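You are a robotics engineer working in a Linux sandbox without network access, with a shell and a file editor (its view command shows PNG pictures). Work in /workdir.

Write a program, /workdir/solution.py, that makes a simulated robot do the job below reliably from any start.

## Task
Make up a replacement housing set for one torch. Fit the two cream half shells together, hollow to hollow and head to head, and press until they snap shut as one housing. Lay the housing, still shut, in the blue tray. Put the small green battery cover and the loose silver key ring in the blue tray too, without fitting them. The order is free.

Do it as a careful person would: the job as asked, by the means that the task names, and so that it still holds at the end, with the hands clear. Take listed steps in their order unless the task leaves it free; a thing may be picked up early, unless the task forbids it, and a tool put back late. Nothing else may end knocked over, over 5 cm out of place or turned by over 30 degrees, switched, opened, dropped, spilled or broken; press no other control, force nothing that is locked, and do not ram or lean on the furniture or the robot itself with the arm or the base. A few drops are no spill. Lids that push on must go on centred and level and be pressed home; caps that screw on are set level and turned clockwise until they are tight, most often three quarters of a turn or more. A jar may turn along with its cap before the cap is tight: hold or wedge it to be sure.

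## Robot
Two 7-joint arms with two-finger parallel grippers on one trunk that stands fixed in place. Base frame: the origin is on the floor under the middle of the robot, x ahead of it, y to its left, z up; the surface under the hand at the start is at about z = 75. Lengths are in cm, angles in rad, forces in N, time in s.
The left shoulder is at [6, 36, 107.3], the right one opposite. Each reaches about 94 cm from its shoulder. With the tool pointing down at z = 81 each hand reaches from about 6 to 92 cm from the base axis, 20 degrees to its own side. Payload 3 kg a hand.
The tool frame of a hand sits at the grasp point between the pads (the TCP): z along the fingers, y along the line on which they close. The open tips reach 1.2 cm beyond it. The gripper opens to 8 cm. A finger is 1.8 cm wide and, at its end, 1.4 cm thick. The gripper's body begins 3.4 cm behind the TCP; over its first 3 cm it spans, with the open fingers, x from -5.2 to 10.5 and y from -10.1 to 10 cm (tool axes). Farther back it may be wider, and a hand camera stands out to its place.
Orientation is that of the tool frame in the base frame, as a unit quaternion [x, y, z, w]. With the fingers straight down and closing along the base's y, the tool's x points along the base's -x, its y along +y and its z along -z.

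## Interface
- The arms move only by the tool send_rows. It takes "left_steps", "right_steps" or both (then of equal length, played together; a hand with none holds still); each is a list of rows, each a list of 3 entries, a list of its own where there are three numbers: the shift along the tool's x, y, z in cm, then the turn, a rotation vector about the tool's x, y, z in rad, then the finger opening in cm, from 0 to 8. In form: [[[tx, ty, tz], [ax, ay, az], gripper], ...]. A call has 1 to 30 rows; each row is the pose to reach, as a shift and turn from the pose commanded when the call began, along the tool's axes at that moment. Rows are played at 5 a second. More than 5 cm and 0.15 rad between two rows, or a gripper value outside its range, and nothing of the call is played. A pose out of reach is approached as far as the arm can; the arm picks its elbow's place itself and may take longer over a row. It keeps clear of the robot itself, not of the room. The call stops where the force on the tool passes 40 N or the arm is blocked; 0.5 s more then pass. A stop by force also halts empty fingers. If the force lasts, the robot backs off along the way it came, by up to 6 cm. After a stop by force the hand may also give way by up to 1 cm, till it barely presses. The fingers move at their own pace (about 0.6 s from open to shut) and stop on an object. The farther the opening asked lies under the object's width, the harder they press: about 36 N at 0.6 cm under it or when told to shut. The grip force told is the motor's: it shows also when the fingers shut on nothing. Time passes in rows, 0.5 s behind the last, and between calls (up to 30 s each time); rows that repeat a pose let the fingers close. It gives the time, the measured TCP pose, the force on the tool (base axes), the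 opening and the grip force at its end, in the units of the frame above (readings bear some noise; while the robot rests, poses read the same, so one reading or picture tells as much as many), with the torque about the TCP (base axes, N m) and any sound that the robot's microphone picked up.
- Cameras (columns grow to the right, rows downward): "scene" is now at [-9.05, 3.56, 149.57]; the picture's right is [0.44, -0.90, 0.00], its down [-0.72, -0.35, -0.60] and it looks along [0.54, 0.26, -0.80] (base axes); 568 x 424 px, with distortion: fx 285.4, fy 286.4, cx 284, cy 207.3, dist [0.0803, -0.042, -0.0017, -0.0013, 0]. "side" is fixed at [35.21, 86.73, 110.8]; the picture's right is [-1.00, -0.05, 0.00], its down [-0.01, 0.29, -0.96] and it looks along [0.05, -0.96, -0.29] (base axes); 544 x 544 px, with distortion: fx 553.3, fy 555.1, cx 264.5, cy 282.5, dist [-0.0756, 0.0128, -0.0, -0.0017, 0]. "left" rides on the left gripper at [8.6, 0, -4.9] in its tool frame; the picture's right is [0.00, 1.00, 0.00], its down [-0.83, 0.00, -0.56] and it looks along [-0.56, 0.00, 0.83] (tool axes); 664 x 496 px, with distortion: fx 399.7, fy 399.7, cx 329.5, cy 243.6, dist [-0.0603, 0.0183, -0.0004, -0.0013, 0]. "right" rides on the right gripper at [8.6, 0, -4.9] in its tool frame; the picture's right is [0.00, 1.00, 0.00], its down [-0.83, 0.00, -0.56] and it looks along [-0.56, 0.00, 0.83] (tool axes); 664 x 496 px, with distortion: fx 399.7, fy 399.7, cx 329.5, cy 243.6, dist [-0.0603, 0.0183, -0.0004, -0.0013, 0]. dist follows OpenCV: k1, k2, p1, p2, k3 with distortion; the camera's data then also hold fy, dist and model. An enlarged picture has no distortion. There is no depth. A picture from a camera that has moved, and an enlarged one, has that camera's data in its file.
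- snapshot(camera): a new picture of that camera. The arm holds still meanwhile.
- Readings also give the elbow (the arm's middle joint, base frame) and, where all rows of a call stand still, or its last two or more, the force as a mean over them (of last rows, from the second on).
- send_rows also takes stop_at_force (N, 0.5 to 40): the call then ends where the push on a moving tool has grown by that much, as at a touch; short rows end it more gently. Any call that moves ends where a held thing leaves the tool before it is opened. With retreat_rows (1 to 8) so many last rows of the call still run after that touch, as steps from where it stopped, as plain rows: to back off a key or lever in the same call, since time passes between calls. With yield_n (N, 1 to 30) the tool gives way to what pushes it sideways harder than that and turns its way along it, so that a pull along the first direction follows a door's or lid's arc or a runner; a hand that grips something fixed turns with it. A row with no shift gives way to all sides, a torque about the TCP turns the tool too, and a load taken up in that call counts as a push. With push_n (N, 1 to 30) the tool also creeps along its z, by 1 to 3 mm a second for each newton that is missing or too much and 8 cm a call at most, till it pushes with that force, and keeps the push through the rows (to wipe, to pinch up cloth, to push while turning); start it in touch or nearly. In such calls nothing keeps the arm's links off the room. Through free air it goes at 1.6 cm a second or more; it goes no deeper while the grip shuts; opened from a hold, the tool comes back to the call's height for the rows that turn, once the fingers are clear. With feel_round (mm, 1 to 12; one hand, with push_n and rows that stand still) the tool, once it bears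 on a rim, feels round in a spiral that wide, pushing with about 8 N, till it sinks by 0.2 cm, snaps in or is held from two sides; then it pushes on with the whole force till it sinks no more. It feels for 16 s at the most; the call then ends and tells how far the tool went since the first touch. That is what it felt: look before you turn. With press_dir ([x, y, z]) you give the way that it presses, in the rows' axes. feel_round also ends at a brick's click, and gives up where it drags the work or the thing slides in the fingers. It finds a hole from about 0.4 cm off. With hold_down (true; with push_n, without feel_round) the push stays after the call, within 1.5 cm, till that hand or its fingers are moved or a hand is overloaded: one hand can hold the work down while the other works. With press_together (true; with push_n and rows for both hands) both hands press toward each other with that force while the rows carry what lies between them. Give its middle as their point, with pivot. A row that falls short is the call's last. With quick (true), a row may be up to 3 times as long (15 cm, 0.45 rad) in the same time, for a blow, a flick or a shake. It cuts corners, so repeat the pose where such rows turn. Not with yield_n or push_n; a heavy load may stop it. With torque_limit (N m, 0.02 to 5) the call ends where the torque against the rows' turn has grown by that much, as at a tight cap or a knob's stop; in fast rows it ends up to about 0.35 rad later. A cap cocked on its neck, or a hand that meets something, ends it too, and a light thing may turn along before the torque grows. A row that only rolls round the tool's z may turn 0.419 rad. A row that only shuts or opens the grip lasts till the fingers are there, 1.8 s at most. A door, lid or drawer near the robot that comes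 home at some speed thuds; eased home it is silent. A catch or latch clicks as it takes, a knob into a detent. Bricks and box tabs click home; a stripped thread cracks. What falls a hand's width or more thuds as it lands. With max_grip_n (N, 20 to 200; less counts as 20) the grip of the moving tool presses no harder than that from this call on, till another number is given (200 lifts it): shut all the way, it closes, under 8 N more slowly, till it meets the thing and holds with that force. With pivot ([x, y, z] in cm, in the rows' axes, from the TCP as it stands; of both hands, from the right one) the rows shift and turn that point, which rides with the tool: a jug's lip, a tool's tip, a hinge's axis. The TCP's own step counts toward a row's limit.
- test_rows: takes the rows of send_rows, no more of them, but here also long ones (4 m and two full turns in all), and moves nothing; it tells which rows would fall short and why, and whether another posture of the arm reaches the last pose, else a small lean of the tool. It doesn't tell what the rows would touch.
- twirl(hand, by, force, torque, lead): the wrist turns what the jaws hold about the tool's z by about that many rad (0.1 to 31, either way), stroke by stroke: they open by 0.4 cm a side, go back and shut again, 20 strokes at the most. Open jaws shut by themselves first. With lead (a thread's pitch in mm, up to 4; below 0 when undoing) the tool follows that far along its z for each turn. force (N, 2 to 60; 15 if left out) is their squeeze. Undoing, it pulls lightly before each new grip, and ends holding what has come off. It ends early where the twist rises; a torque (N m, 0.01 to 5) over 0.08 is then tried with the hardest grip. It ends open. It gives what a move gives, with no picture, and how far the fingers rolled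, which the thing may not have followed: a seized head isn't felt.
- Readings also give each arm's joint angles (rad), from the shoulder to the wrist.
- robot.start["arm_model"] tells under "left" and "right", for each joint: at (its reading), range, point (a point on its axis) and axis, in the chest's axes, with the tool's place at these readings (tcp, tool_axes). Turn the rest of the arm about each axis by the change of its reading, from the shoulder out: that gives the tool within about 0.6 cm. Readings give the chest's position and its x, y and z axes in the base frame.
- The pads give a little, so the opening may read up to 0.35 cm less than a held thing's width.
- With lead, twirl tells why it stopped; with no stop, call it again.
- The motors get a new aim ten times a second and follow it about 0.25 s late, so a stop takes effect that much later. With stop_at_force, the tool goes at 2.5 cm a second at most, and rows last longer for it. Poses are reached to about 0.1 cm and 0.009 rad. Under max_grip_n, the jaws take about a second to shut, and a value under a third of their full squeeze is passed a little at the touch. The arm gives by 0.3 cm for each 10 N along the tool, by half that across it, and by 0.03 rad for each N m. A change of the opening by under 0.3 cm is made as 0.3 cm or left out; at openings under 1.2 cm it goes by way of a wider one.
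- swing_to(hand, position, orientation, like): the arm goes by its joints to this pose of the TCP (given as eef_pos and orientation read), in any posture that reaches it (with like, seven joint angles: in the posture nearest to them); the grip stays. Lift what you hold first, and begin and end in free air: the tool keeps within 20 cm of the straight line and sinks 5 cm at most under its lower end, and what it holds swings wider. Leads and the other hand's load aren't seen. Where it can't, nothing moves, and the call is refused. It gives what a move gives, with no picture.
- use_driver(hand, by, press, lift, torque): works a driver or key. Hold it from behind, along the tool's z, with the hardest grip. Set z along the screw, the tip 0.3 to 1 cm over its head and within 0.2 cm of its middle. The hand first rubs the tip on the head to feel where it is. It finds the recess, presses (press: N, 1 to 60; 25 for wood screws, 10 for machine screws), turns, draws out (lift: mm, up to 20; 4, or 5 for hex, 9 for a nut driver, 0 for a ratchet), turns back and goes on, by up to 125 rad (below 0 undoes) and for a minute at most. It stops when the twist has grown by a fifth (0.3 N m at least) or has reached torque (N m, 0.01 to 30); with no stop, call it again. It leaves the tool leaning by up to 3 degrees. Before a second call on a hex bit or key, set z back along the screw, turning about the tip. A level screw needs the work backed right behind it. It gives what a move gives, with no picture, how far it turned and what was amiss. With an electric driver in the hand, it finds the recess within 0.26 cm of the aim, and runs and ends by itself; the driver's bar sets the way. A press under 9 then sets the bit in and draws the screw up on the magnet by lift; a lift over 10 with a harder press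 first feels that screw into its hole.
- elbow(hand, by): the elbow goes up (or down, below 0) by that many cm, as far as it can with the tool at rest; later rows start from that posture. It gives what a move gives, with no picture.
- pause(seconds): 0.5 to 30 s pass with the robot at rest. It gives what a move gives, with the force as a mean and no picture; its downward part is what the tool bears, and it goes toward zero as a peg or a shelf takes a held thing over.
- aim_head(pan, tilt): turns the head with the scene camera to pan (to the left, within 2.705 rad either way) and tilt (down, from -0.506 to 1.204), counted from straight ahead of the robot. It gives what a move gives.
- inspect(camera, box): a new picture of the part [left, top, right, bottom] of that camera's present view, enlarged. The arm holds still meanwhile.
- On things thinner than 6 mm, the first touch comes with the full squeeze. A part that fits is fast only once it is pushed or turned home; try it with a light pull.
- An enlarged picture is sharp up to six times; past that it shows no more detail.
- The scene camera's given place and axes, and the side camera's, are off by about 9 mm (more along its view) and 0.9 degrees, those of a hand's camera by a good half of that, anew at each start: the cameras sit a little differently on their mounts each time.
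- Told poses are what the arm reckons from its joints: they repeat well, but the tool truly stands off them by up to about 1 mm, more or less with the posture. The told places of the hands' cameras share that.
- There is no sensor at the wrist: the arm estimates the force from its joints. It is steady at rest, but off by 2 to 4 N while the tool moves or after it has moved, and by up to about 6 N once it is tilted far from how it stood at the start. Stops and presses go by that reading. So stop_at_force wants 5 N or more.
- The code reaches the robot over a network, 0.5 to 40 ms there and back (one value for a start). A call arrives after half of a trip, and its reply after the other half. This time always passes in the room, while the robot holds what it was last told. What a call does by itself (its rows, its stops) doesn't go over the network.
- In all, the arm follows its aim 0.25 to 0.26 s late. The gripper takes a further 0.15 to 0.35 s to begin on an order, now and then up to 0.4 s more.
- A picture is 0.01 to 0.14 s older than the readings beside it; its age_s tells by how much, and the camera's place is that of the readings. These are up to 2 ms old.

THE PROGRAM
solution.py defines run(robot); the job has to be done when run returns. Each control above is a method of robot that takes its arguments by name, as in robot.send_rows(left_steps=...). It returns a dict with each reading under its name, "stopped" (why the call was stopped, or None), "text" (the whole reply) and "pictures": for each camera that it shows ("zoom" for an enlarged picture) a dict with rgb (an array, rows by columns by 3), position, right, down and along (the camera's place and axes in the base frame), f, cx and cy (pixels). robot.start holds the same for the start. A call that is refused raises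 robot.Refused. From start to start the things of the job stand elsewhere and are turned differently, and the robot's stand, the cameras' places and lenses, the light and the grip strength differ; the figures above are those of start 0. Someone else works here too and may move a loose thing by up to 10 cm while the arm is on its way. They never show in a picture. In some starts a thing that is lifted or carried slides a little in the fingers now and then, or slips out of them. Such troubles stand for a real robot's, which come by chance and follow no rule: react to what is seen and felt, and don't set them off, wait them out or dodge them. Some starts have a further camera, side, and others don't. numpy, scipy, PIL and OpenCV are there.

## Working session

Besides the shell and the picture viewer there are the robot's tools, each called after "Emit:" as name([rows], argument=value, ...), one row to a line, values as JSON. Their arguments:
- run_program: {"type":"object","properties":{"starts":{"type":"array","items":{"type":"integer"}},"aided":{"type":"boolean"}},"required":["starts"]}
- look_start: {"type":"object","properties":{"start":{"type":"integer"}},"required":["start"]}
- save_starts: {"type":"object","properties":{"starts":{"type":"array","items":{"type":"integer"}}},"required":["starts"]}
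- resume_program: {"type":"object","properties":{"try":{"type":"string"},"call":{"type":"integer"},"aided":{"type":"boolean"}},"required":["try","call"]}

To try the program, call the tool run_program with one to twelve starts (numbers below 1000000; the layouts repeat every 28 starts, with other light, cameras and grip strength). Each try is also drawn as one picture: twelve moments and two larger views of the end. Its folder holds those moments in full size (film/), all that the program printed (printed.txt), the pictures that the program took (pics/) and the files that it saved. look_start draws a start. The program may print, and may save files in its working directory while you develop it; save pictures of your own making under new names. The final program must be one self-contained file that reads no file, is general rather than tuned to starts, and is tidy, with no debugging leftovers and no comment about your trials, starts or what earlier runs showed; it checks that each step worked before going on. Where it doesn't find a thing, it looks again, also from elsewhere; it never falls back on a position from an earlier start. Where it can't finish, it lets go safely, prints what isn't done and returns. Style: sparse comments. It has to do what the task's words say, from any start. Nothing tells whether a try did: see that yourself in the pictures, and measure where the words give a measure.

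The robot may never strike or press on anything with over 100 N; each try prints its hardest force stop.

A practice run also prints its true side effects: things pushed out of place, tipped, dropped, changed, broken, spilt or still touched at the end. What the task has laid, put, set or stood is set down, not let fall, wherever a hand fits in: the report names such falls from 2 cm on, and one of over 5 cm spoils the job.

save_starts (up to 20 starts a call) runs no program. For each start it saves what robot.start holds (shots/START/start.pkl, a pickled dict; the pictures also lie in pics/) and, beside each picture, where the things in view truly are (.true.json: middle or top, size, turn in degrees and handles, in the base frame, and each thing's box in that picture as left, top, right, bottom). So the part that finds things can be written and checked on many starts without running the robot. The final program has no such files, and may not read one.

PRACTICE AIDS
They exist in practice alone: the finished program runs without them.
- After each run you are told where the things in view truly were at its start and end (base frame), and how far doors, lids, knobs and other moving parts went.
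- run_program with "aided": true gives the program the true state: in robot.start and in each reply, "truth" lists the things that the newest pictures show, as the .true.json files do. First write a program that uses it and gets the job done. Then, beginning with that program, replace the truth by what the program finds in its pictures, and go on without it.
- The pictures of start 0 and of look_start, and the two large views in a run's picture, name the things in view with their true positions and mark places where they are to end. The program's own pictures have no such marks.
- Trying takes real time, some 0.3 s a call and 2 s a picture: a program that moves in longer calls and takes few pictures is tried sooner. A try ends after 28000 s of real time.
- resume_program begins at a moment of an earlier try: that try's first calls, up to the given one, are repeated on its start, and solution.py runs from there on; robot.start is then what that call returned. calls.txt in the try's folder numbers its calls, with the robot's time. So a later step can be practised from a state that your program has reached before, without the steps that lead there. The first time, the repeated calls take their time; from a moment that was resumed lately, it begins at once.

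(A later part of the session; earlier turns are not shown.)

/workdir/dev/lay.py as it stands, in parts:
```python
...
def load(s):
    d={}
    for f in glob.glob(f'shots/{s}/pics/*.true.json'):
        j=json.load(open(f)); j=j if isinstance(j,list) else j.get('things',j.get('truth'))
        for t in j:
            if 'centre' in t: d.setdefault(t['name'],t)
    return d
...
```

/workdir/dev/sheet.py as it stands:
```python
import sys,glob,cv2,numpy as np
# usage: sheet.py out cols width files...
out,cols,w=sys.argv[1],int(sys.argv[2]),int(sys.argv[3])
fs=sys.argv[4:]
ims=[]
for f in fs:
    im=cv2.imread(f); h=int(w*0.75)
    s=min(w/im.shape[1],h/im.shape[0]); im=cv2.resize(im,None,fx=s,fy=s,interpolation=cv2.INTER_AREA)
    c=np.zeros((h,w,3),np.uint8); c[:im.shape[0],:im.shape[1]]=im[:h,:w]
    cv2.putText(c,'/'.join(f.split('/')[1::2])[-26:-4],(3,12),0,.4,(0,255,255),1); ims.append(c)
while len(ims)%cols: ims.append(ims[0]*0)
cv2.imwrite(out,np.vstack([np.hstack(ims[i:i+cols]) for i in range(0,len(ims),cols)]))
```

```bash
cd /workdir; for s in 200 211; do echo == $s; grep -n -B4 -A3 -E "40 N|blocked|passed" runs/042_start$s/trace.txt | cut -c1-250; done; tail -12 runs/042_start200/log.txt | cut -c1-200; head -3 runs/042_start200/log.txt | cut -c1-400
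```

```text
== 200
1-0 0.0 [ 50.  -20.4 108. ] [ 0.2  -0.25  0.14  2.32  0.04  1.07  0.31] 8.0 [0. 0. 0.]
2:1 1.0 [ 50.  -20.4 108. ] [ 0.2  -0.25  0.14  2.32  0.04  1.07  0.31] 8.0 [-0.2  1.5  0.4] stops so far: 1, the hardest at 40 N stopped in row 2 (left hand): the force on the tool passed its limit at 40 N (the readings are from after the 
3:2 1.8 [ 50.  -20.4 108. ] [ 0.2  -0.25  0.14  2.32  0.04  1.07  0.31] 8.0 [-0.4  1.6  0.7] stops so far: 2, the hardest at 40 N stopped in row 2 (left hand): the force on the tool passed its limit at 40 N (the readings are from after the 
4:3 3.9 [ 48.4 -25.   99.1] [0.14 0.13 0.06 2.09 0.11 1.52 0.17] 8.0 [-0.8  0.4  1.3] stops so far: 2, the hardest at 40 N
5:5 7.2 [ 60.3 -24.8  96.5] [ 0.18  0.28  0.15  1.96 -0.44  1.2  -0.75] 8.0 [-0.9  0.9  0.5] stops so far: 2, the hardest at 40 N
6:7 10.2 [53.5 -7.5 96. ] [ 0.31  0.23  0.24  2.04 -0.05  1.02  0.08] 8.0 [-0.5  0.9  0.8] stops so far: 2, the hardest at 40 N
7:9 11.7 [ 47.    6.3 100.3] [0.48 0.32 0.32 1.81 0.   1.23 0.48] 8.0 [0.1 1.4 0.5] right hand out of reach, approached as far as the arm can: row 5 (row 5: the arm would meet the other arm; sho stops so far: 2, the hardest at 40 N
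8:10 12.4 [ 47.1   6.3 100.3] [0.48 0.32 0.32 1.81 0.01 1.23 0.48] 8.0 [0.2 1.4 0.7] right hand out of reach, approached as far as the arm can: row 1 (row 1: the arm would meet the other arm; sho stops so far: 2, the hardest at 40 N
9:11 13.1 [ 47.1   6.3 100.3] [0.48 0.32 0.32 1.81 0.01 1.23 0.48] 8.0 [0.2 1.4 0.7] right hand out of reach, approached as far as the arm can: row 1 (row 1: the arm would meet the other arm; sho stops so far: 2, the hardest at 40 N
10:13 13.8 [ 47.    6.4 100.3] [0.48 0.32 0.32 1.81 0.01 1.23 0.48] 8.0 [-0.1  1.5  0.9] right hand out of reach, approached as far as the arm can: row 1 (row 1: the arm would meet the other arm; sho stops so far: 2, the hardest at 40 N
11:14 14.5 [ 47.    6.4 100.4] [0.48 0.32 0.32 1.81 0.01 1.23 0.48] 8.0 [-0.3  1.9  0.9] right hand out of reach, approached as far as the arm can: row 1 (row 1: the arm would meet the other arm; sho stops so far: 2, the hardest at 40 N
12:15 15.2 [ 47.    6.4 100.4] [0.48 0.32 0.32 1.81 0.01 1.23 0.48] 8.0 [-0.2  1.8  0.9] right hand out of reach, approached as far as the arm can: row 1 (row 1: the arm would meet the other arm; sho stops so far: 2, the hardest at 40 N
13:17 22.0 [38.8  1.  96. ] [-0.35  1.01  1.63  2.22 -1.4   1.79 -0.56] 8.0 [1.  3.3 1.3] stops so far: 2, the hardest at 40 N
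14:19 24.9 [ 46.5 -16.   85.1] [-1.1   1.36  1.49  2.49 -1.6   1.34 -1.7 ] 8.0 [-0.1  2.4  1.7] stops so far: 2, the hardest at 40 N
15:21 29.4 [ 45.5 -14.8  84.2] [-1.04  1.37  1.47  2.44 -1.52  1.36  0.38] 8.0 [0.8 1.2 0.1] stops so far: 2, the hardest at 40 N
16:23 40.1 [ 45.4 -14.8  89.1] [-1.07  1.35  1.6   2.45 -1.41  1.42  0.36] 8.0 [ 0.2  1.1 -1.5] stops so far: 2, the hardest at 40 N
17:24 41.4 [ 50. -24. 101.] [-1.28  1.33  1.87  2.35 -1.19  1.61  0.1 ] 8.0 [-0.5  1.9 -1.1] stops so far: 2, the hardest at 40 N
18:25 45.6 [ 50.1 -24.  101. ] [ 0.25 -0.19  0.01  2.46  0.    0.88 -0.74] 8.0 [-0.6  3.1 -0.2] stops so far: 2, the hardest at 40 N
19:26 48.7 [48.5 -2.9 87.8] [0.42 0.38 0.2  2.07 0.12 0.96 0.53] 8.0 [-0.9  1.8  0.8] stops so far: 2, the hardest at 40 N
20:29 50.9 [33.  -0.7 87.8] [0.53 0.17 0.35 2.38 0.06 0.88 0.31] 8.0 [-0.8  1.   2. ] stops so far: 2, the hardest at 40 N
21:32 56.2 [48.  -3.2 83.4] [ 0.09  0.43  0.54  2.26 -0.44  0.55 -2.17] 7.4 [-1.   1.6  0.4] stops so far: 2, the hardest at 40 N
22:33 57.7 [48.  -3.  79.4] [ 0.14  0.53  0.47  2.24 -0.52  0.47 -2.11] 7.4 [-2.1  2.5  1.2] stops so far: 2, the hardest at 40 N
23:35 59.4 [47.9 -3.1 76.8] [ 0.18  0.59  0.42  2.22 -0.57  0.43 -2.08] 7.4 [0.2 2.3 2.5] stops so far: 2, the hardest at 40 N
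24:36 60.3 [48.  -3.1 76.8] [ 0.19  0.59  0.42  2.22 -0.57  0.44 -2.06] 7.4 [-0.2  2.1  1.5] stops so far: 2, the hardest at 40 N
25:37 61.2 [47.9 -3.2 76.7] [ 0.18  0.59  0.43  2.22 -0.57  0.44 -2.08] 7.4 [0.1 1.2 0.4] stops so far: 2, the hardest at 40 N
26:38 62.1 [48.  -3.  76.7] [ 0.18  0.6   0.43  2.22 -0.57  0.44 -2.08] 7.4 [-0.6  1.   0.7] stops so far: 2, the hardest at 40 N
27:39 65.0 [48.  -3.1 76.2] [ 0.18  0.61  0.42  2.21 -0.58  0.44 -2.08] 7.4 [-0.3  1.9  1.9] stops so far: 2, the hardest at 40 N stopped in row 12 (right hand): the force on the tool changed by as much as was asked; the commanded pose now 
28:40 65.9 [48.  -3.1 76.3] [ 0.18  0.61  0.42  2.21 -0.58  0.44 -2.08] 7.4 [-0.2  2.2  1.4] stops so far: 2, the hardest at 40 N
29:41 68.6 [48.  -3.1 76.3] [ 0.19  0.6   0.41  2.21 -0.58  0.43 -2.07] 6.26 [-0.1  1.6  1.5] stops so far: 2, the hardest at 40 N
30:42 70.5 [48.  -3.  77.8] [ 0.17  0.57  0.44  2.23 -0.56  0.45 -2.09] 6.26 [ 1.   0.9 -0.2] stops so far: 2, the hardest at 40 N
31:43 72.2 [47.9 -3.1 80.9] [ 0.12  0.49  0.51  2.25 -0.5   0.5  -2.13] 6.26 [0.6 1.7 0.2] stops so far: 2, the hardest at 40 N
32:44 77.6 [36.3  1.2 80.8] [ 0.81  0.34  0.08  2.41 -0.1   0.46  0.47] 6.26 [0.5 1.3 1.1] stops so far: 2, the hardest at 40 N
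33:47 78.8 [32.4 -1.  79.9] [ 0.83  0.29  0.08  2.53 -0.11  0.4   0.52] 6.26 [0.7 2.6 1.2] stops so far: 2, the hardest at 40 N
34:48 80.3 [32.4 -1.  78. ] [ 0.84  0.35  0.07  2.52 -0.13  0.35  0.53] 6.26 [0.1 1.8 2. ] stops so far: 2, the hardest at 40 N
35:49 81.2 [32.3 -0.9 78.1] [ 0.83  0.35  0.08  2.52 -0.12  0.34  0.52] 6.26 [0.9 1.9 1.9] stops so far: 2, the hardest at 40 N
36:50 82.1 [32.4 -1.  78.1] [ 0.84  0.35  0.07  2.52 -0.12  0.35  0.53] 6.26 [0.8 1.7 1.1] stops so far: 2, the hardest at 40 N
37:51 83.0 [32.4 -1.  78.1] [ 0.84  0.35  0.07  2.52 -0.12  0.35  0.53] 6.26 [0.8 1.8 1.1] stops so far: 2, the hardest at 40 N
38:52 83.9 [32.4 -1.  78. ] [ 0.84  0.35  0.07  2.52 -0.12  0.35  0.53] 6.26 [0.9 2.  1.1] stops so far: 2, the hardest at 40 N
39:53 86.5 [32.4 -0.9 77.7] [ 0.84  0.36  0.07  2.52 -0.13  0.35  0.53] 6.26 [0.2 2.  1.8] stops so far: 2, the hardest at 40 N stopped in row 10 (right hand): the force on the tool changed by as much as was asked; the commanded pose now 
40:54 88.5 [32.4 -0.9 77.6] [ 0.84  0.36  0.07  2.52 -0.13  0.34  0.53] 6.26 [0.6 1.9 8.8] stops so far: 2, the hardest at 40 N
41:55 90.7 [32.4 -0.8 77.6] [ 0.83  0.36  0.08  2.52 -0.12  0.34  0.51] 6.23 [ 0.3 -0.2 15.7] stops so far: 2, the hardest at 40 N
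42:56 92.8 [32.5 -0.8 77.6] [ 0.83  0.37  0.08  2.52 -0.12  0.34  0.51] 6.23 [-0.9 -0.2 20.9] stops so far: 2, the hardest at 40 N
43:57 94.9 [32.5 -0.8 77.6] [ 0.83  0.37  0.08  2.52 -0.12  0.33  0.52] 6.23 [ 0.6 -0.3 23.2] stops so far: 2, the hardest at 40 N
44:58 97.0 [32.5 -0.8 77.5] [ 0.83  0.37  0.08  2.52 -0.12  0.33  0.52] 6.23 [ 0.   1.6 25.2] heard: snap stops so far: 2, the hardest at 40 N
45:59 98.5 [32.4 -1.  77.8] [ 0.83  0.36  0.08  2.52 -0.13  0.34  0.52] 6.25 [-0.2  1.3  0.1] stops so far: 2, the hardest at 40 N
46:60 99.8 [32.4 -0.8 78.8] [ 0.82  0.33  0.09  2.53 -0.11  0.36  0.51] 6.25 [-1.3  0.4 -1.1] stops so far: 2, the hardest at 40 N
47:61 101.5 [32.4 -0.8 82.2] [ 0.8   0.23  0.11  2.54 -0.08  0.44  0.48] 6.25 [1.2 2.3 0.2] stops so far: 2, the hardest at 40 N
48:62 104.6 [44.4 16.4 82.1] [ 0.65  0.68  0.3   1.8  -0.29  0.7  -0.58] 6.25 [-0.6  1.6  1.2] stops so far: 2, the hardest at 40 N
49:64 106.7 [44.4 16.6 78.4] [ 0.67  0.75  0.28  1.78 -0.32  0.65 -0.57] 6.25 [-0.2  1.6  1. ] stops so far: 2, the hardest at 40 N
50:65 109.2 [44.5 16.6 78. ] [ 0.68  0.76  0.28  1.78 -0.33  0.64 -0.56] 6.25 [-0.1  1.8  1.3] stops so far: 2, the hardest at 40 N stopped in row 10 (right hand): the force on the tool changed by as much as was asked; the commanded pose now 
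51:66 110.9 [44.4 16.6 78. ] [ 0.67  0.76  0.28  1.78 -0.32  0.64 -0.57] 6.95 [ 0.9  1.5 -0.2] stops so far: 2, the hardest at 40 N
52:67 112.6 [44.4 16.5 82.9] [ 0.65  0.66  0.31  1.81 -0.29  0.72 -0.58] 6.95 [-0.3  1.2 -0.9] stops so far: 2, the hardest at 40 N
53:68 113.8 [44.4 16.5 84. ] [ 0.64  0.64  0.32  1.81 -0.28  0.74 -0.59] 7.95 [-0.4  2.2 -0.5] stops so far: 2, the hardest at 40 N
54:69 116.5 [ 55.2 -12.9  87.9] [ 0.28  0.29  0.19  2.26 -0.62  0.62 -1.31] 7.95 [0.8 2.2 0.7] stops so far: 2, the hardest at 40 N
55:71 117.7 [ 55.6 -13.2  83.3] [ 0.08  0.42  0.33  2.23 -0.26  0.53 -1.66] 6.43 [-0.1  1.8  2.5] stops so far: 2, the hardest at 40 N
56:72 119.2 [ 55.6 -13.4  79.4] [ 0.11  0.51  0.29  2.21 -0.32  0.46 -1.63] 3.25 [0.1 2.4 0.7] stops so far: 2, the hardest at 40 N
57:74 120.9 [ 55.7 -13.5  76.8] [ 0.13  0.57  0.26  2.19 -0.35  0.42 -1.61] 2.84 [-0.6  0.7  0.9] stops so far: 2, the hardest at 40 N
58:75 124.0 [ 55.7 -13.4  76.2] [ 0.13  0.59  0.26  2.18 -0.36  0.41 -1.6 ] 2.83 [-0.5  1.3  1.4] stops so far: 2, the hardest at 40 N stopped in row 13 (right hand): the force on the tool changed by as much as was asked; the commanded pose now 
59:76 124.9 [ 55.8 -13.4  76.2] [ 0.13  0.59  0.26  2.18 -0.36  0.41 -1.6 ] 2.83 [-0.5  1.5  3.6] stops so far: 2, the hardest at 40 N
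60:77 127.8 [ 55.7 -13.4  76.2] [ 0.13  0.59  0.26  2.18 -0.36  0.41 -1.61] 1.12 [-1.1  1.6  6.6] stops so far: 2, the hardest at 40 N
61:78 129.7 [ 55.7 -13.5  77.6] [ 0.12  0.56  0.27  2.2  -0.35  0.43 -1.62] 1.12 [ 0.   2.4 -0.8] stops so far: 2, the hardest at 40 N
62:79 131.4 [ 55.7 -13.5  80.8] [ 0.08  0.48  0.32  2.22 -0.31  0.49 -1.65] 1.12 [0.  2.1 0.5] stops so far: 2, the hardest at 40 N
63:80 134.5 [40.1 11.  80.8] [ 0.66  0.54  0.27  2.09 -0.27  0.55 -0.58] 1.12 [ 0.4  2.1 -0.1] stops so far: 2, the hardest at 40 N
64:82 136.7 [40.1 11.  77.1] [ 0.69  0.63  0.24  2.06 -0.3   0.48 -0.56] 1.12 [0.1 1.8 1.5] stops so far: 2, the hardest at 40 N
65:83 138.8 [40.2 11.  76.6] [ 0.69  0.64  0.23  2.06 -0.3   0.48 -0.56] 1.12 [-0.5  0.8  2.5] stops so far: 2, the hardest at 40 N stopped in row 8 (right hand): the force on the tool changed by as much as was asked; the commanded pose now l
66:84 140.7 [40.2 11.  76.6] [ 0.69  0.64  0.23  2.06 -0.3   0.48 -0.56] 1.81 [-0.4  0.9  1.6] stops so far: 2, the hardest at 40 N
67:85 142.4 [40.1 11.  81.6] [ 0.65  0.52  0.28  2.09 -0.26  0.56 -0.58] 1.81 [-0.1  1.3 -0.4] stops so far: 2, the hardest at 40 N
68:86 143.8 [40.1 11.  84.1] [ 0.64  0.47  0.3   2.1  -0.24  0.6  -0.6 ] 7.94 [-0.3  2.   0.3] stops so far: 2, the hardest at 40 N
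69:87 146.9 [ 54.  -25.8  87.9] [ 0.2   0.16  0.04  2.45 -0.61  0.52 -1.32] 7.94 [0.5 2.3 0.2] stops so far: 2, the hardest at 40 N
70:89 149.0 [ 54.3 -26.3  83.2] [ 0.06  0.29  0.13  2.42 -0.09  0.44 -1.31] 4.74 [-0.9  1.5  1.4] stops so far: 2, the hardest at 40 N
71:90 150.5 [ 54.3 -26.4  79.4] [ 0.07  0.39  0.11  2.4  -0.12  0.35 -1.29] 3.94 [0.4 1.3 1.7] stops so far: 2, the hardest at 40 N
72:92 152.2 [ 54.3 -26.3  76.8] [ 0.09  0.46  0.09  2.39 -0.14  0.29 -1.27] 3.94 [-0.1  2.2  1. ] stops so far: 2, the hardest at 40 N
73:93 153.1 [ 54.2 -26.3  76.7] [ 0.09  0.47  0.09  2.38 -0.14  0.3  -1.27] 3.94 [-0.4  1.8  1.3] stops so far: 2, the hardest at 40 N
74:94 154.0 [ 54.2 -26.4  76.7] [ 0.08  0.47  0.09  2.38 -0.14  0.3  -1.27] 3.94 [-0.8  1.7  1.2] stops so far: 2, the hardest at 40 N
75:95 155.1 [ 54.3 -26.3  76.8] [ 0.09  0.47  0.09  2.39 -0.14  0.29 -1.27] 3.94 [-1.   3.2  0.1] stops so far: 2, the hardest at 40 N
76:96 158.0 [ 54.3 -26.3  76.2] [ 0.09  0.48  0.09  2.38 -0.14  0.28 -1.26] 3.94 [-0.8  3.   1.2] stops so far: 2, the hardest at 40 N stopped in row 12 (right hand): the force on the tool changed by as much as was asked; the commanded pose now 
77:97 158.9 [ 54.3 -26.3  76.2] [ 0.09  0.48  0.09  2.38 -0.14  0.28 -1.26] 3.95 [-0.9  2.9  3.4] stops so far: 2, the hardest at 40 N
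78:98 161.8 [ 54.3 -26.3  76.2] [ 0.09  0.48  0.09  2.38 -0.14  0.28 -1.26] 2.38 [-0.5  2.2  3.6] stops so far: 2, the hardest at 40 N
79:99 163.8 [ 54.3 -26.3  77.6] [ 0.08  0.44  0.1   2.39 -0.13  0.31 -1.27] 2.38 [ 0.1  1.7 -0.3] stops so far: 2, the hardest at 40 N
80:100 165.3 [ 54.2 -26.3  80.8] [ 0.06  0.35  0.12  2.41 -0.11  0.38 -1.28] 2.38 [ 0.8  2.2 -1.7] stops so far: 2, the hardest at 40 N
81:101 170.2 [47.2 10.8 80.7] [ 0.65  0.63  0.2   1.92 -0.22  0.61 -0.71] 2.38 [-1.1  2.3  0.8] stops so far: 2, the hardest at 40 N
82:103 172.3 [47.1 10.9 77.1] [ 0.66  0.7   0.19  1.9  -0.24  0.56 -0.7 ] 2.38 [-0.7  2.2  0.8] stops so far: 2, the hardest at 40 N
83:104 174.7 [47.1 10.9 76.6] [ 0.66  0.72  0.18  1.89 -0.24  0.55 -0.7 ] 2.38 [-0.3  3.   1.1] stops so far: 2, the hardest at 40 N stopped in row 9 (right hand): the force on the tool changed by as much as was asked; the commanded pose now l
84:105 176.6 [47.1 10.9 76.6] [ 0.66  0.72  0.18  1.89 -0.24  0.55 -0.7 ] 3.08 [-0.7  3.   1. ] stops so far: 2, the hardest at 40 N
85:106 178.3 [47.1 10.8 81.7] [ 0.64  0.61  0.22  1.93 -0.22  0.63 -0.71] 3.08 [ 0.5  1.9 -1. ] stops so far: 2, the hardest at 40 N
86:107 179.6 [47.1 10.8 84. ] [ 0.63  0.56  0.23  1.94 -0.21  0.66 -0.72] 7.95 [ 2.1  2.  -0.4] stops so far: 2, the hardest at 40 N
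87:108 181.5 [43.8 13.2 90.8] [ 0.81  0.55  0.18  1.7  -0.28  1.18 -0.45] 7.95 [ 0.5  1.5 -0.2] stops so far: 2, the hardest at 40 N
== 211
64-86 138.8 [ 60.4 -17.3  76.6] [ 0.71  0.65 -0.35  2.07  0.47  0.49 -1.87] 4.79 [-0.1 -0.8  0.4]
65-87 139.7 [ 60.4 -17.3  76.7] [ 0.72  0.65 -0.36  2.07  0.46  0.5  -1.87] 4.79 [-0.6 -0.1 -0.2]
66-88 142.2 [ 60.4 -17.3  76.2] [ 0.71  0.66 -0.35  2.07  0.46  0.49 -1.88] 4.79 [-0.1  0.6 -0.3] stopped in row 10 (right hand): the force on the tool changed by as much as was asked; the commanded pose now 
67-89 143.1 [ 60.5 -17.3  76.2] [ 0.71  0.66 -0.35  2.06  0.46  0.49 -1.88] 4.79 [0.5 0.6 2.1]
68:90 145.8 [ 60.4 -17.3  76.2] [ 0.71  0.66 -0.35  2.07  0.46  0.49 -1.88] 0.77 [-0.6 -0.6  1.3] stops so far: 1, the hardest at 40 N stopped in row 1 (right hand): the force on the tool passed its limit at 40 N (the readings are from after the
69:91 147.2 [ 60.5 -17.3  76.7] [ 0.71  0.65 -0.35  2.07  0.45  0.5  -1.87] 0.0 [ 0.1 -0.7 -1. ] stops so far: 1, the hardest at 40 N
70:92 149.4 [ 60.4 -17.3  76.2] [ 0.7   0.66 -0.34  2.07  0.46  0.49 -1.87] 0.0 [ 0.3 -0.2  0. ] stops so far: 1, the hardest at 40 N stopped in row 8 (right hand): the force on the tool changed by as much as was asked; the commanded pose now l
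71:93 150.7 [ 60.4 -17.3  76.2] [ 0.7   0.66 -0.34  2.07  0.46  0.48 -1.87] 0.59 [-0.6  0.9 -0.1] stops so far: 1, the hardest at 40 N
72:94 152.2 [ 60.5 -17.3  85. ] [ 0.76  0.46 -0.43  2.12  0.32  0.63 -1.78] 0.59 [ 0.9  0.1 -0.1] stops so far: 1, the hardest at 40 N
73:95 154.1 [ 60.5 -17.3  85. ] [ 0.77  0.46 -0.43  2.12  0.32  0.63 -1.78] 8.01 [0.7 0.2 0. ] stops so far: 1, the hardest at 40 N
74:96 158.0 [ 61.  -17.1  87.8] [ 1.    0.66 -0.76  1.81  0.47  1.19 -0.3 ] 8.01 [ 1.2 -1.2 -0.1] stops so far: 1, the hardest at 40 N
75:98 159.6 [ 57.4 -12.6  87.9] [ 1.1   0.6  -0.75  1.89  0.45  1.15 -0.2 ] 8.01 [-0.2 -1.3  0.7] stops so far: 1, the hardest at 40 N
76:100 161.7 [ 56.7 -12.7  83.2] [ 1.01  0.5  -0.56  2.17  0.48  0.59 -0.99] 4.41 [ 0.6  0.5 -0.1] stops so far: 1, the hardest at 40 N
77:101 163.2 [ 56.7 -12.7  79.4] [ 0.98  0.59 -0.51  2.14  0.56  0.54 -1.04] 2.8 [-0.8  0.4  0.4] stops so far: 1, the hardest at 40 N
78:103 164.9 [ 56.7 -12.9  76.6] [ 0.93  0.65 -0.46  2.13  0.61  0.49 -1.07] 2.8 [1.1 0.3 0.6] stops so far: 1, the hardest at 40 N
79:104 165.8 [ 56.8 -12.8  76.8] [ 0.94  0.65 -0.46  2.12  0.59  0.5  -1.06] 2.8 [ 0.2  0.3 -0.4] stops so far: 1, the hardest at 40 N
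80:105 166.8 [ 56.7 -12.9  76.7] [ 0.94  0.65 -0.46  2.13  0.6   0.5  -1.07] 2.8 [-0.2  0.8  0.2] stops so far: 1, the hardest at 40 N
81:106 167.7 [ 56.7 -12.8  76.8] [ 0.93  0.65 -0.46  2.13  0.6   0.5  -1.07] 2.8 [-1.6  1.2  0.4] stops so far: 1, the hardest at 40 N
82:107 168.6 [ 56.7 -12.8  76.7] [ 0.93  0.65 -0.45  2.13  0.6   0.49 -1.07] 2.8 [-1.8  0.5  0.4] stops so far: 1, the hardest at 40 N
83:108 171.3 [ 56.7 -12.9  76.2] [ 0.92  0.66 -0.44  2.12  0.61  0.49 -1.08] 2.8 [-0.6 -1.3  0.6] stops so far: 1, the hardest at 40 N stopped in row 11 (right hand): the force on the tool changed by as much as was asked; the commanded pose now 
84:109 172.3 [ 56.8 -12.8  76.2] [ 0.92  0.66 -0.44  2.12  0.61  0.48 -1.07] 2.8 [-2.6 -2.   5.4] stops so far: 1, the hardest at 40 N
85:110 175.2 [ 56.8 -12.8  76.2] [ 0.92  0.66 -0.44  2.12  0.6   0.48 -1.07] 1.12 [-2.7  0.6  5.6] stops so far: 1, the hardest at 40 N
86:111 177.6 [ 56.8 -12.9  77.6] [ 0.94  0.62 -0.46  2.14  0.58  0.5  -1.06] 1.12 [ 0.2 -1.1 -1. ] stops so far: 1, the hardest at 40 N
87:112 179.3 [ 56.8 -12.9  80.8] [ 0.97  0.55 -0.51  2.16  0.52  0.55 -1.01] 1.12 [-0.5 -0.5  0.6] stops so far: 1, the hardest at 40 N
88:113 182.6 [36.7 12.5 80.8] [ 1.21  0.52 -0.2   2.12  0.19  0.53 -1.63] 1.12 [ 1.  -0.5  0.5] stops so far: 1, the hardest at 40 N
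89:115 184.8 [36.7 12.5 77.1] [ 1.18  0.6  -0.16  2.09  0.21  0.46 -1.64] 1.12 [-0.3 -0.1  0.1] stops so far: 1, the hardest at 40 N
90:116 186.9 [36.7 12.5 76.6] [ 1.18  0.62 -0.16  2.09  0.21  0.46 -1.64] 1.12 [-0.7 -2.4  4.2] stops so far: 1, the hardest at 40 N stopped in row 8 (right hand): the force on the tool changed by as much as was asked; the commanded pose now l
91:117 188.8 [36.7 12.5 76.6] [ 1.18  0.62 -0.16  2.09  0.21  0.46 -1.64] 1.82 [ 0.5 -0.2 -0.6] stops so far: 1, the hardest at 40 N
92:118 190.5 [36.7 12.4 81.6] [ 1.19  0.5  -0.18  2.12  0.17  0.54 -1.61] 1.82 [ 1.2  0.2 -2.2] stops so far: 1, the hardest at 40 N
93:119 191.7 [36.6 12.5 84. ] [ 1.2   0.44 -0.19  2.13  0.14  0.58 -1.59] 7.98 [-0.5 -0.2 -0.1] stops so far: 1, the hardest at 40 N
94:120 195.0 [ 60.3 -20.8  87.8] [ 0.96  0.42 -0.64  2.17 -0.09  0.64 -1.48] 7.98 [-0.6 -0.2  0. ] stops so far: 1, the hardest at 40 N
95:122 196.4 [ 60.4 -21.3  83.2] [ 0.67  0.46 -0.39  2.17  0.32  0.55 -1.88] 5.98 [ 1.4 -0.7  1. ] stops so far: 1, the hardest at 40 N
96:123 197.9 [ 60.4 -21.3  79.4] [ 0.62  0.55 -0.33  2.14  0.37  0.5  -1.91] 3.88 [0.  0.4 1.5] stops so far: 1, the hardest at 40 N
97:125 199.7 [ 60.3 -21.3  76.7] [ 0.59  0.61 -0.3   2.13  0.39  0.45 -1.93] 3.88 [-1.   1.2  1.2] stops so far: 1, the hardest at 40 N
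98:126 202.6 [ 60.3 -21.3  76.2] [ 0.58  0.62 -0.29  2.12  0.39  0.44 -1.93] 3.88 [-1.2  0.3  0.5] stops so far: 1, the hardest at 40 N stopped in row 12 (right hand): the force on the tool changed by as much as was asked; the commanded pose now 
99:127 203.5 [ 60.3 -21.3  76.2] [ 0.58  0.62 -0.29  2.12  0.39  0.44 -1.93] 3.88 [-1.5  0.2  3.2] stops so far: 1, the hardest at 40 N
100:128 206.4 [ 60.3 -21.3  76.2] [ 0.58  0.62 -0.28  2.12  0.39  0.44 -1.93] 2.45 [-1.5  0.   3.5] stops so far: 1, the hardest at 40 N
101:129 208.3 [ 60.3 -21.3  77.6] [ 0.59  0.59 -0.3   2.13  0.37  0.47 -1.92] 2.45 [-1.2  0.4 -0.2] stops so far: 1, the hardest at 40 N
102:130 210.0 [ 60.4 -21.3  80.8] [ 0.62  0.52 -0.33  2.15  0.33  0.52 -1.89] 2.45 [-0.7  0.7 -0.1] stops so far: 1, the hardest at 40 N
103:131 215.6 [41.  18.2 81. ] [ 1.13  0.66 -0.14  1.83  0.15  0.66 -1.6 ] 2.38 [-0.8 -0.1 -0.3] stops so far: 1, the hardest at 40 N
104:133 217.7 [41.  18.2 77.2] [ 1.11  0.75 -0.12  1.8   0.15  0.61 -1.6 ] 2.38 [-1.3  0.5  0. ] stops so far: 1, the hardest at 40 N
105:134 220.1 [41.1 18.2 76.6] [ 1.11  0.76 -0.12  1.8   0.15  0.6  -1.6 ] 2.38 [-0.4  0.1  0.3] stops so far: 1, the hardest at 40 N stopped in row 9 (right hand): the force on the tool changed by as much as was asked; the commanded pose now l
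106:135 222.1 [41.  18.2 76.6] [ 1.11  0.76 -0.12  1.8   0.15  0.59 -1.6 ] 3.08 [ 0.5 -0.3 -0.2] stops so far: 1, the hardest at 40 N
107:136 223.8 [41.  18.2 81.6] [ 1.11  0.65 -0.12  1.83  0.13  0.67 -1.58] 3.08 [-0.8  1.4 -0.9] stops so far: 1, the hardest at 40 N
108:137 225.0 [41.  18.2 84. ] [ 1.11  0.6  -0.12  1.84  0.12  0.7  -1.58] 7.94 [ 2.  -0.5 -0.5] stops so far: 1, the hardest at 40 N
109:138 226.9 [36.9 17.3 90.7] [ 1.41  0.48 -0.33  1.88 -0.17  0.92 -1.13] 7.94 [-1.8  0.5  0.7] stops so far: 1, the hardest at 40 N
tray [43.769 13.468 75.034] [-2.  4.  0.] 9.2 None
 down 0.03 [-0.5  0.8  2.5] 1.12
marks [ 54.28  -26.341  75.018] 0
pick ring [ 54.259 -26.332  75.018] [90.  0.  0.] 0 0 None
 touch [ 0.051  0.032 -0.008] [-0.8  3.   1.2]
 grip [ 0.041  0.052 -0.018] [-0.5  2.2  3.6] 2.38 98
tray [43.769 13.468 75.034] [-3. -3. -0.] 4.4 None
 down 0.02 [-0.3  3.   1.1] 2.38
tray seen [43.844 13.472 75.028] [97.8 -0.   0. ] None
check cover [(array([40.2, 11.2, 75. ]), np.float64(0.76))]
check ring [(array([47.2, 11. , 75. ]), np.float64(1.0))]
check housing [(array([44.6, 17.1, 76.5]), np.float32(0.77))]
cal [ 0.329  0.18   0.581  0.003  0.006 -0.002] 75.018 880 [1.025 1.    0.982]
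front 25.799999999999958
{'tray': [([43.8, 13.5], 0.87)], 'shell': [([47.9, -2.9], 0.86), ([32.4, -1.0], 0.83)], 'cover': [([55.6, -13.4], 0.98)], 'ring': [([54.3, -26.3], 1.0), ([75.6, -44.0], 0.5), ([71.6, -42.7], 0.44)]} [57.5   16.5   77.018] [74.5   33.    77.018]
```

View /workdir/runs/042_start200/film.png

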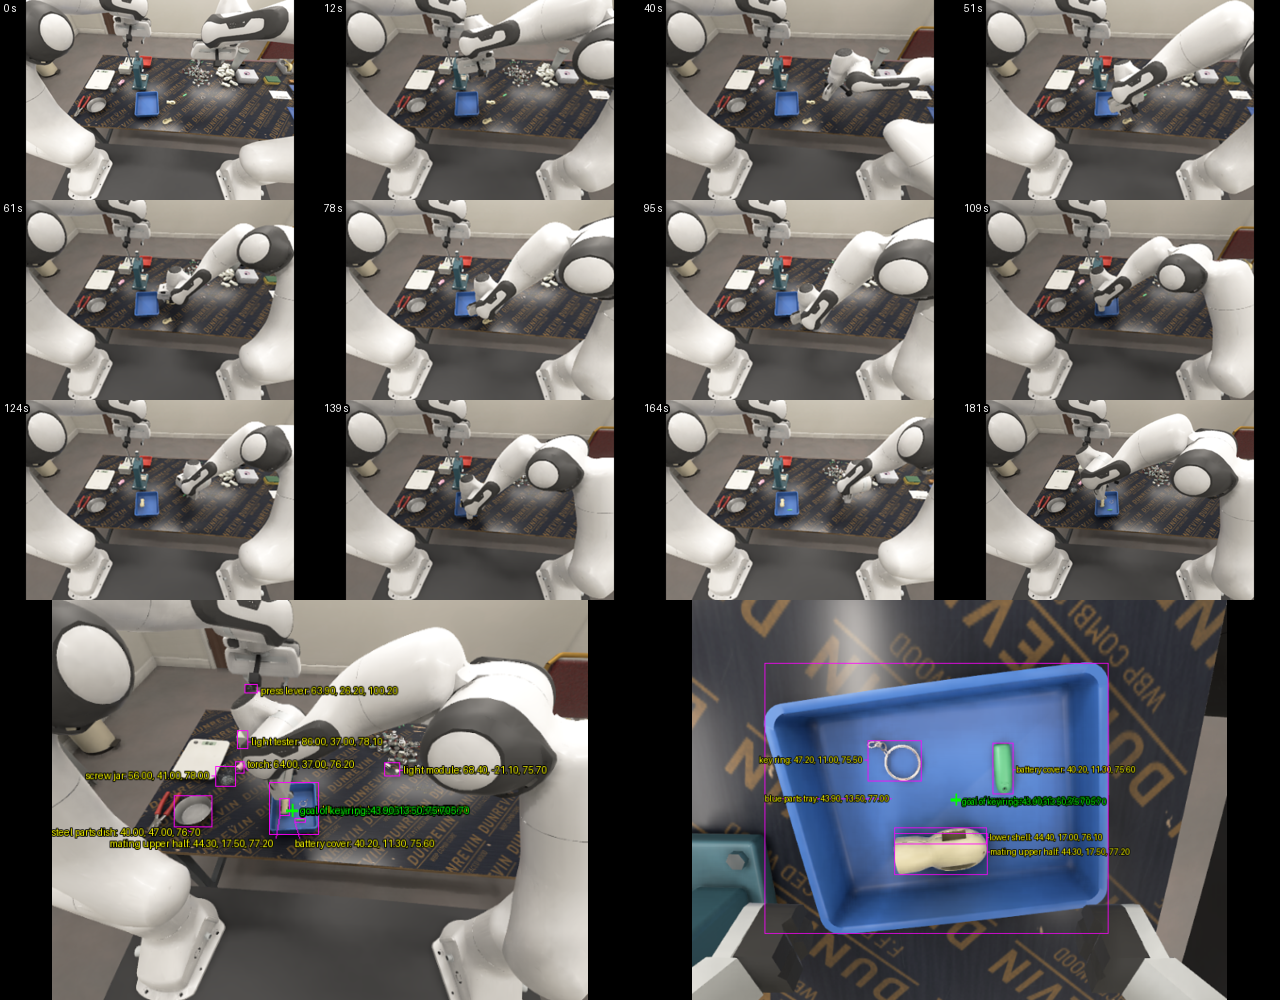

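```bash
cd /workdir; cat > dev/t33.py <<'E'
import pickle,json,glob,numpy as np
rows=[]
for k in range(68):
    s=pickle.load(open(f'shots/{k}/start.pkl','rb'))
    ram=None
    for f in glob.glob(f'shots/{k}/**/*.true.json',recursive=True):
        d=json.load(open(f)); d=d if isinstance(d,list) else d.get('things',d)
        for t in d:
            if t['name']=='press ram': ram=t.get('centre') or t.get('middle')
    rows.append((k,*s['left_eef_pos'],*s['right_eef_pos'],*ram[:2]))
r=np.array(rows); np.set_printoptions(suppress=True,precision=1,linewidth=200)
print(r[:,1:7].min(0),r[:,1:7].max(0))
rel=np.c_[r[:,0],r[:,1:3]-r[:,7:9],r[:,3]]
print(rel[np.argsort(-rel[:,1])][:14].tolist().__repr__().replace('00000000','')[:10])
print(rel[np.argsort(-rel[:,1])][:16])
E
python3 dev/t33.py; python3 - <<'E'
import json
for c in ('left','scene'): d=json.load(open(f'/workdir/runs/042_start200/pics/000_{c}.json')); print(c,d['position'],d['along'])
E
ls runs/042_start200/pics | head -8; python3 dev/sheet.py dev/m.png 2 600 runs/042_start200/pics/000_left.png runs/042_start200/pics/000_scene.png
```

```text
left [57.71, 21.52, 114.33] [0.5639, 0.0013, -0.8259]
scene [-8.07, 0.54, 149.81] [0.6214, 0.0408, -0.7825]
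000_left.json
000_left.png
000_right.json
000_right.png
000_scene.json
000_scene.png
000_side.json
000_side.pngTraceback (most recent call last):
  File "/workdir/dev/t33.py", line 10, in <module>
    rows.append((k,*s['left_eef_pos'],*s['right_eef_pos'],*ram[:2]))
                                                           ~~~^^^^
TypeError: 'NoneType' object is not subscriptable
```

View /workdir/dev/m.png

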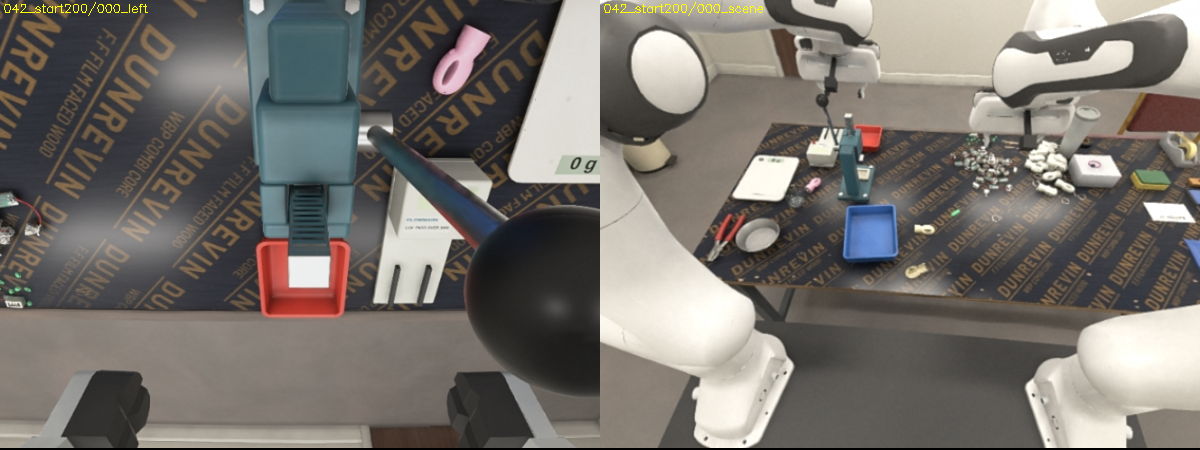

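```bash
cd /workdir; python3 - <<'E'
import pickle,json,glob,numpy as np
rows=[]
for k in range(68):
    s=pickle.load(open(f'shots/{k}/start.pkl','rb'))
    ram=[np.nan]*3
    for f in glob.glob(f'shots/{k}/**/*.true.json',recursive=True):
        d=json.load(open(f)); d=d if isinstance(d,list) else d.get('things',d)
        for t in d:
            if t['name']=='press lever': ram=t.get('centre') or t.get('middle') or ram; lever=t
    rows.append((k,*s['left_eef_pos'],*s['right_eef_pos'],*ram[:2]))
r=np.array(rows); np.set_printoptions(suppress=True,precision=1,linewidth=200)
print(r[:,1:7].min(0),r[:,1:7].max(0)); print(lever)
rel=np.c_[r[:,0],r[:,1:3]-r[:,7:9],r[:,3]]
print(rel[np.argsort(-rel[:,1])][:14])
E
grep -B3 -A6 "not held" runs/042_start211/log.txt | cut -c1-160; grep -E "^(housing|check housing)" runs/042_start208/log.txt | cut -c1-200; python3 dev/sheet.py dev/m.png 2 560 $(ls runs/042_start208/pics/*_right.png | tail -1) $(ls runs/042_start211/pics/*_right.png | sed -n '14p;14q')
```

```text
[ 42.4   6.6 100.3  47.6 -39.8 100.8] [ 63.6  34.9 111.   67.8 -12.6 111. ]
{'name': 'press lever', 'centre': [73.9, 21.2, 100.2], 'handles': [[72.4, 21.4, 109.0]], 'moves': 'turns', 'axis': [0.0, 1.0, 0.0], 'pivot': [75.4, 21.0, 92.0], 'now': -0.0, 'shut_open': [0.0, 100.0], 'box': [348, 416, 384, 504]}
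[[  2.   -3.1   2.4 108.4]
 [ 15.   -4.1  -8.7 109.1]
 [ 56.   -4.7  -0.4 107.6]
 [ 25.   -5.9  -2.7 110. ]
 [ 53.   -6.5  -6.9 108. ]
 [  0.   -6.6   3.7 105.1]
 [ 44.   -7.2   2.  108.4]
 [  4.   -8.5  -7.8 102.7]
 [ 30.   -8.8   0.4 104.1]
 [ 12.   -8.9 -11.6 105.7]
 [ 46.  -10.1   1.2 110.1]
 [ 21.  -10.1  -1.4 103.6]
 [ 35.  -10.3  -2.5 110.4]
 [ 43.  -10.5 -14.9 108.2]]
pick cover [ 60.447 -17.289  74.996] [-161.8    0.     0. ] 3 1 None
 touch [-0.007 -0.011 -0.006] [-0.1  0.6 -0.3]
 grip [ 0.003 -0.021 -0.006] [-0.6 -0.6  1.3] 0.77 90
TROUBLE the cover is not held 90 [ 60.45 -17.31  76.22]
 down 0.0 [ 0.3 -0.2  0. ] 0.0
pick cover [ 56.736 -12.857  74.996] [62.2  0.   0. ] 0 0 None
 touch [-0.036 -0.013  0.014] [-0.6 -1.3  0.6]
 grip [0.044 0.057 0.004] [-2.7  0.6  5.6] 1.12 110
tray [36.708 17.505 74.993] [-3.  4. -0.] 12.4 None
 down 0.01 [-0.7 -2.4  4.2] 1.12
check housing [(array([47.4, 13.9, 76.5]), np.float32(0.69))]
```

View /workdir/dev/m.png

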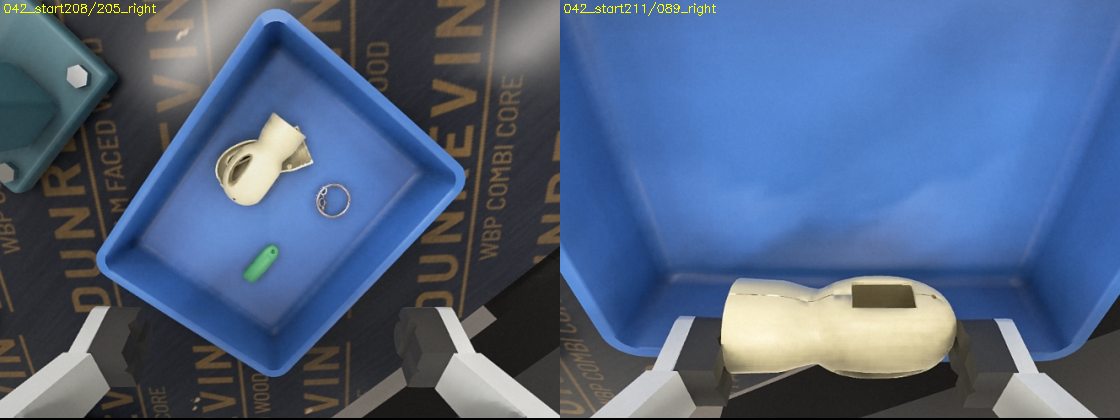

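```bash
cd /workdir; grep -v "^     " runs/042_start208/log.txt | sed -n 4,42p | cut -c1-170; grep -n "heard" runs/042_start208/trace.txt | cut -c1-200
```

```text
fit upper [47.827 -2.932 74.987] [90.1 -0.   0. ] 0.99 None
fit lower [ 32.498 -16.171  76.198] [-26.4  -2.5  -3.2] 0.98 None
pick upper [47.758 -2.959 74.966] [90. -0. -0.] 0 0 None
 touch [ 0.012 -0.041  0.023] [-0.2  1.3 -0.5]
 grip [ 0.032 -0.061  0.123] [ 0.   1.4 -1.1] 6.26 31
lower lower [ 32.482 -16.176  76.202] [-26.5  -2.5  -3.4] 0.95 None
  in hand 6.26 [-0.181 -0.015 -0.034] [ 0.2 -0.1  0.6] 0.99
   touch [ 0.03 -0.06  0.16] [-1.2  0.5 -0.4] 6.26   the force on the tool changed by as muc
   10 [ 0.06 -0.01 -0.08] [-2.4 -1.6 13.6] 6.26  
   16 [ 0.12  0.04 -0.15] [-1.5 -1.7 16.5] 6.22  
   20 [ 0.1   0.06 -0.2 ] [-0.9 -2.2 19.6] 6.22 heard: snap 
tray [44.459 15.519 75.009] [ 3. -2. -0.] 4.1 None
 down -0.04 [-0.7  0.8  0.3] 6.26
pick cover [ 55.648 -19.285  74.997] [-152.3    0.     0. ] 0 1 None
 touch [-0.048  0.015  0.023] [-0.6  0.7  0. ]
 grip [-0.048  0.005  0.013] [-1.8  1.3  2.1] 1.09 66
TROUBLE stopped in row 4 (right hand): the held thing left the tool; the commanded pose is now the measured one 69 [ 50.8  -11.39  80.94]
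TROUBLE the cover is not seen where it lay 79 [ 54.88 -18.8   79.43]
pick cover [ 47.986 -20.104  74.997] [161.3   0.    0. ] 0 1 None
 touch [0.014 0.014 0.003] [0.4 1.7 0.2]
 grip [0.044 0.034 0.003] [-1.3  1.2  5.4] 1.09 97
tray [44.459 15.519 75.009] [-2.  4.  0.] 4.7 None
 down 0.01 [-0.2 -0.1 -0.2] 1.12
marks [ 58.83  -31.948  74.997] 0
pick ring [ 58.799 -31.959  74.997] [70.  0.  0.] 0 0 None
 touch [0.061 0.019 0.033] [-1.7  1.3  0. ]
 grip [0.031 0.039 0.023] [-1.8  1.2  2.6] 2.38 115
TROUBLE stopped in row 16 (right hand): the held thing left the tool; the commanded pose is now the measured one 118 [47.91 -3.53 80.84]
marks [48.135 -8.824 74.997] 0
marks [48.122 -8.808 74.997] 0
pick ring [48.083 -8.777 74.997] [120.   0.   0.] 0 0 None
 touch [-0.003  0.017  0.023] [-0.4  1.8  0.6]
 grip [-0.003  0.037  0.013] [-1.1  1.5  3.5] 2.45 132
TROUBLE stopped in row 9 (right hand): the held thing left the tool; the commanded pose is now the measured one 135 [43.51  6.62 83.61]
marks [43.214  4.578 74.997] 0
tray seen [44.438 15.513 74.976] [ 7.1 -0.  -0. ] None
drag ring [43.214  4.578 74.997] [ 1.913 -4.619  0.   ] 0.43 [ 0.513 -0.678  0.   ] None
 on [0.013 0.009 0.193] [-0.3 -0.6  0.1]
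marks [45.064  0.28  74.997] 92
32:46 79.6 [ 32.6 -16.2  77.4] [ 0.79  0.22 -0.17  2.86 -0.25  0.11 -0.23] 6.22 [-0.9 -2.2 19.6] heard: snap
```

```bash
cd /workdir; sed -n 32,44p runs/042_start208/trace.txt | cut -c1-130; cd runs/042_start208/pics; ls *_right.png *_zoom.png | sort | sed -n 14,45p | tr '\n' ' '; cd /workdir; python3 - <<'E'
import glob,json,numpy as np
fs=[f for f in sorted(glob.glob('runs/042_start208/pics/*_right.png'))[9:] if json.load(open(f[:-4]+'.json'))['position'][1]>0]
print([f[-13:-10] for f in fs])
import os; os.system('python3 dev/sheet.py dev/m.png 4 330 '+' '.join(fs[:8]))
E
```

```text
46 79.6 [ 32.6 -16.2  77.4] [ 0.79  0.22 -0.17  2.86 -0.25  0.11 -0.23] 6.22 [-0.9 -2.2 19.6] heard: snap
47 81.1 [ 32.5 -16.3  78.2] [ 0.81  0.19 -0.18  2.87 -0.26  0.14 -0.22] 6.26 [-1.6  1.  -1.5]
48 82.2 [ 32.6 -16.2  78.9] [ 0.79  0.16 -0.17  2.88 -0.24  0.16 -0.24] 6.26 [-0.5  0.7 -0.9]
49 83.9 [ 32.6 -16.1  82.3] [ 0.78  0.01 -0.16  2.9  -0.22  0.28 -0.26] 6.26 [-0.7 -0.1 -1.3]
50 87.5 [47.6 13.9 82.3] [ 1.01  0.65 -0.14  1.82  0.13  0.68  0.67] 6.26 [-1.4 -0.7 -0.9]
52 89.6 [47.6 13.9 78.4] [ 1.    0.73 -0.13  1.8   0.14  0.62  0.66] 6.26 [-1.4  0.4 -1.2]
53 91.8 [47.7 13.9 78. ] [ 0.99  0.74 -0.12  1.79  0.14  0.62  0.66] 6.26 [-0.7  0.8  0.3] stopped in row 8 (right hand): the forc
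54 93.5 [47.7 13.9 78. ] [ 0.99  0.74 -0.12  1.79  0.14  0.62  0.66] 6.94 [-0.6  0.7 -0.6]
55 95.2 [47.6 13.9 83. ] [ 1.    0.64 -0.13  1.82  0.12  0.69  0.67] 6.94 [-0.9  0.8 -1.5]
56 96.4 [47.7 13.9 84. ] [ 1.    0.62 -0.14  1.82  0.12  0.71  0.68] 7.96 [-1.   0.5 -1.1]
57 99.3 [ 56.4 -18.9  87.7] [ 0.56  0.39 -0.23  2.04  0.06  1.02 -0.18] 7.96 [-0.1  1.8 -0.5]
59 100.5 [ 55.8 -19.3  83.2] [ 0.52  0.36 -0.19  2.31  0.14  0.48 -0.26] 6.36 [-1.5  0.9  0.6]
60 102.0 [ 55.7 -19.2  79.5] [ 0.5   0.45 -0.16  2.29  0.17  0.41 -0.28] 3.16 [0.6 0.8 0. ]
033_zoom.png 044_zoom.png 045_zoom.png 063_right.png 072_right.png 076_zoom.png 092_right.png 094_right.png 098_zoom.png 103_right.png 106_right.png 109_zoom.png 123_right.png 132_right.png 135_zoom.png 149_right.png 151_right.png 154_zoom.png 168_right.png 170_right.png 182_right.png 184_right.png 188_zoom.png 197_right.png 205_right.png ['063', '123', '168', '170', '184', '197', '205']
```

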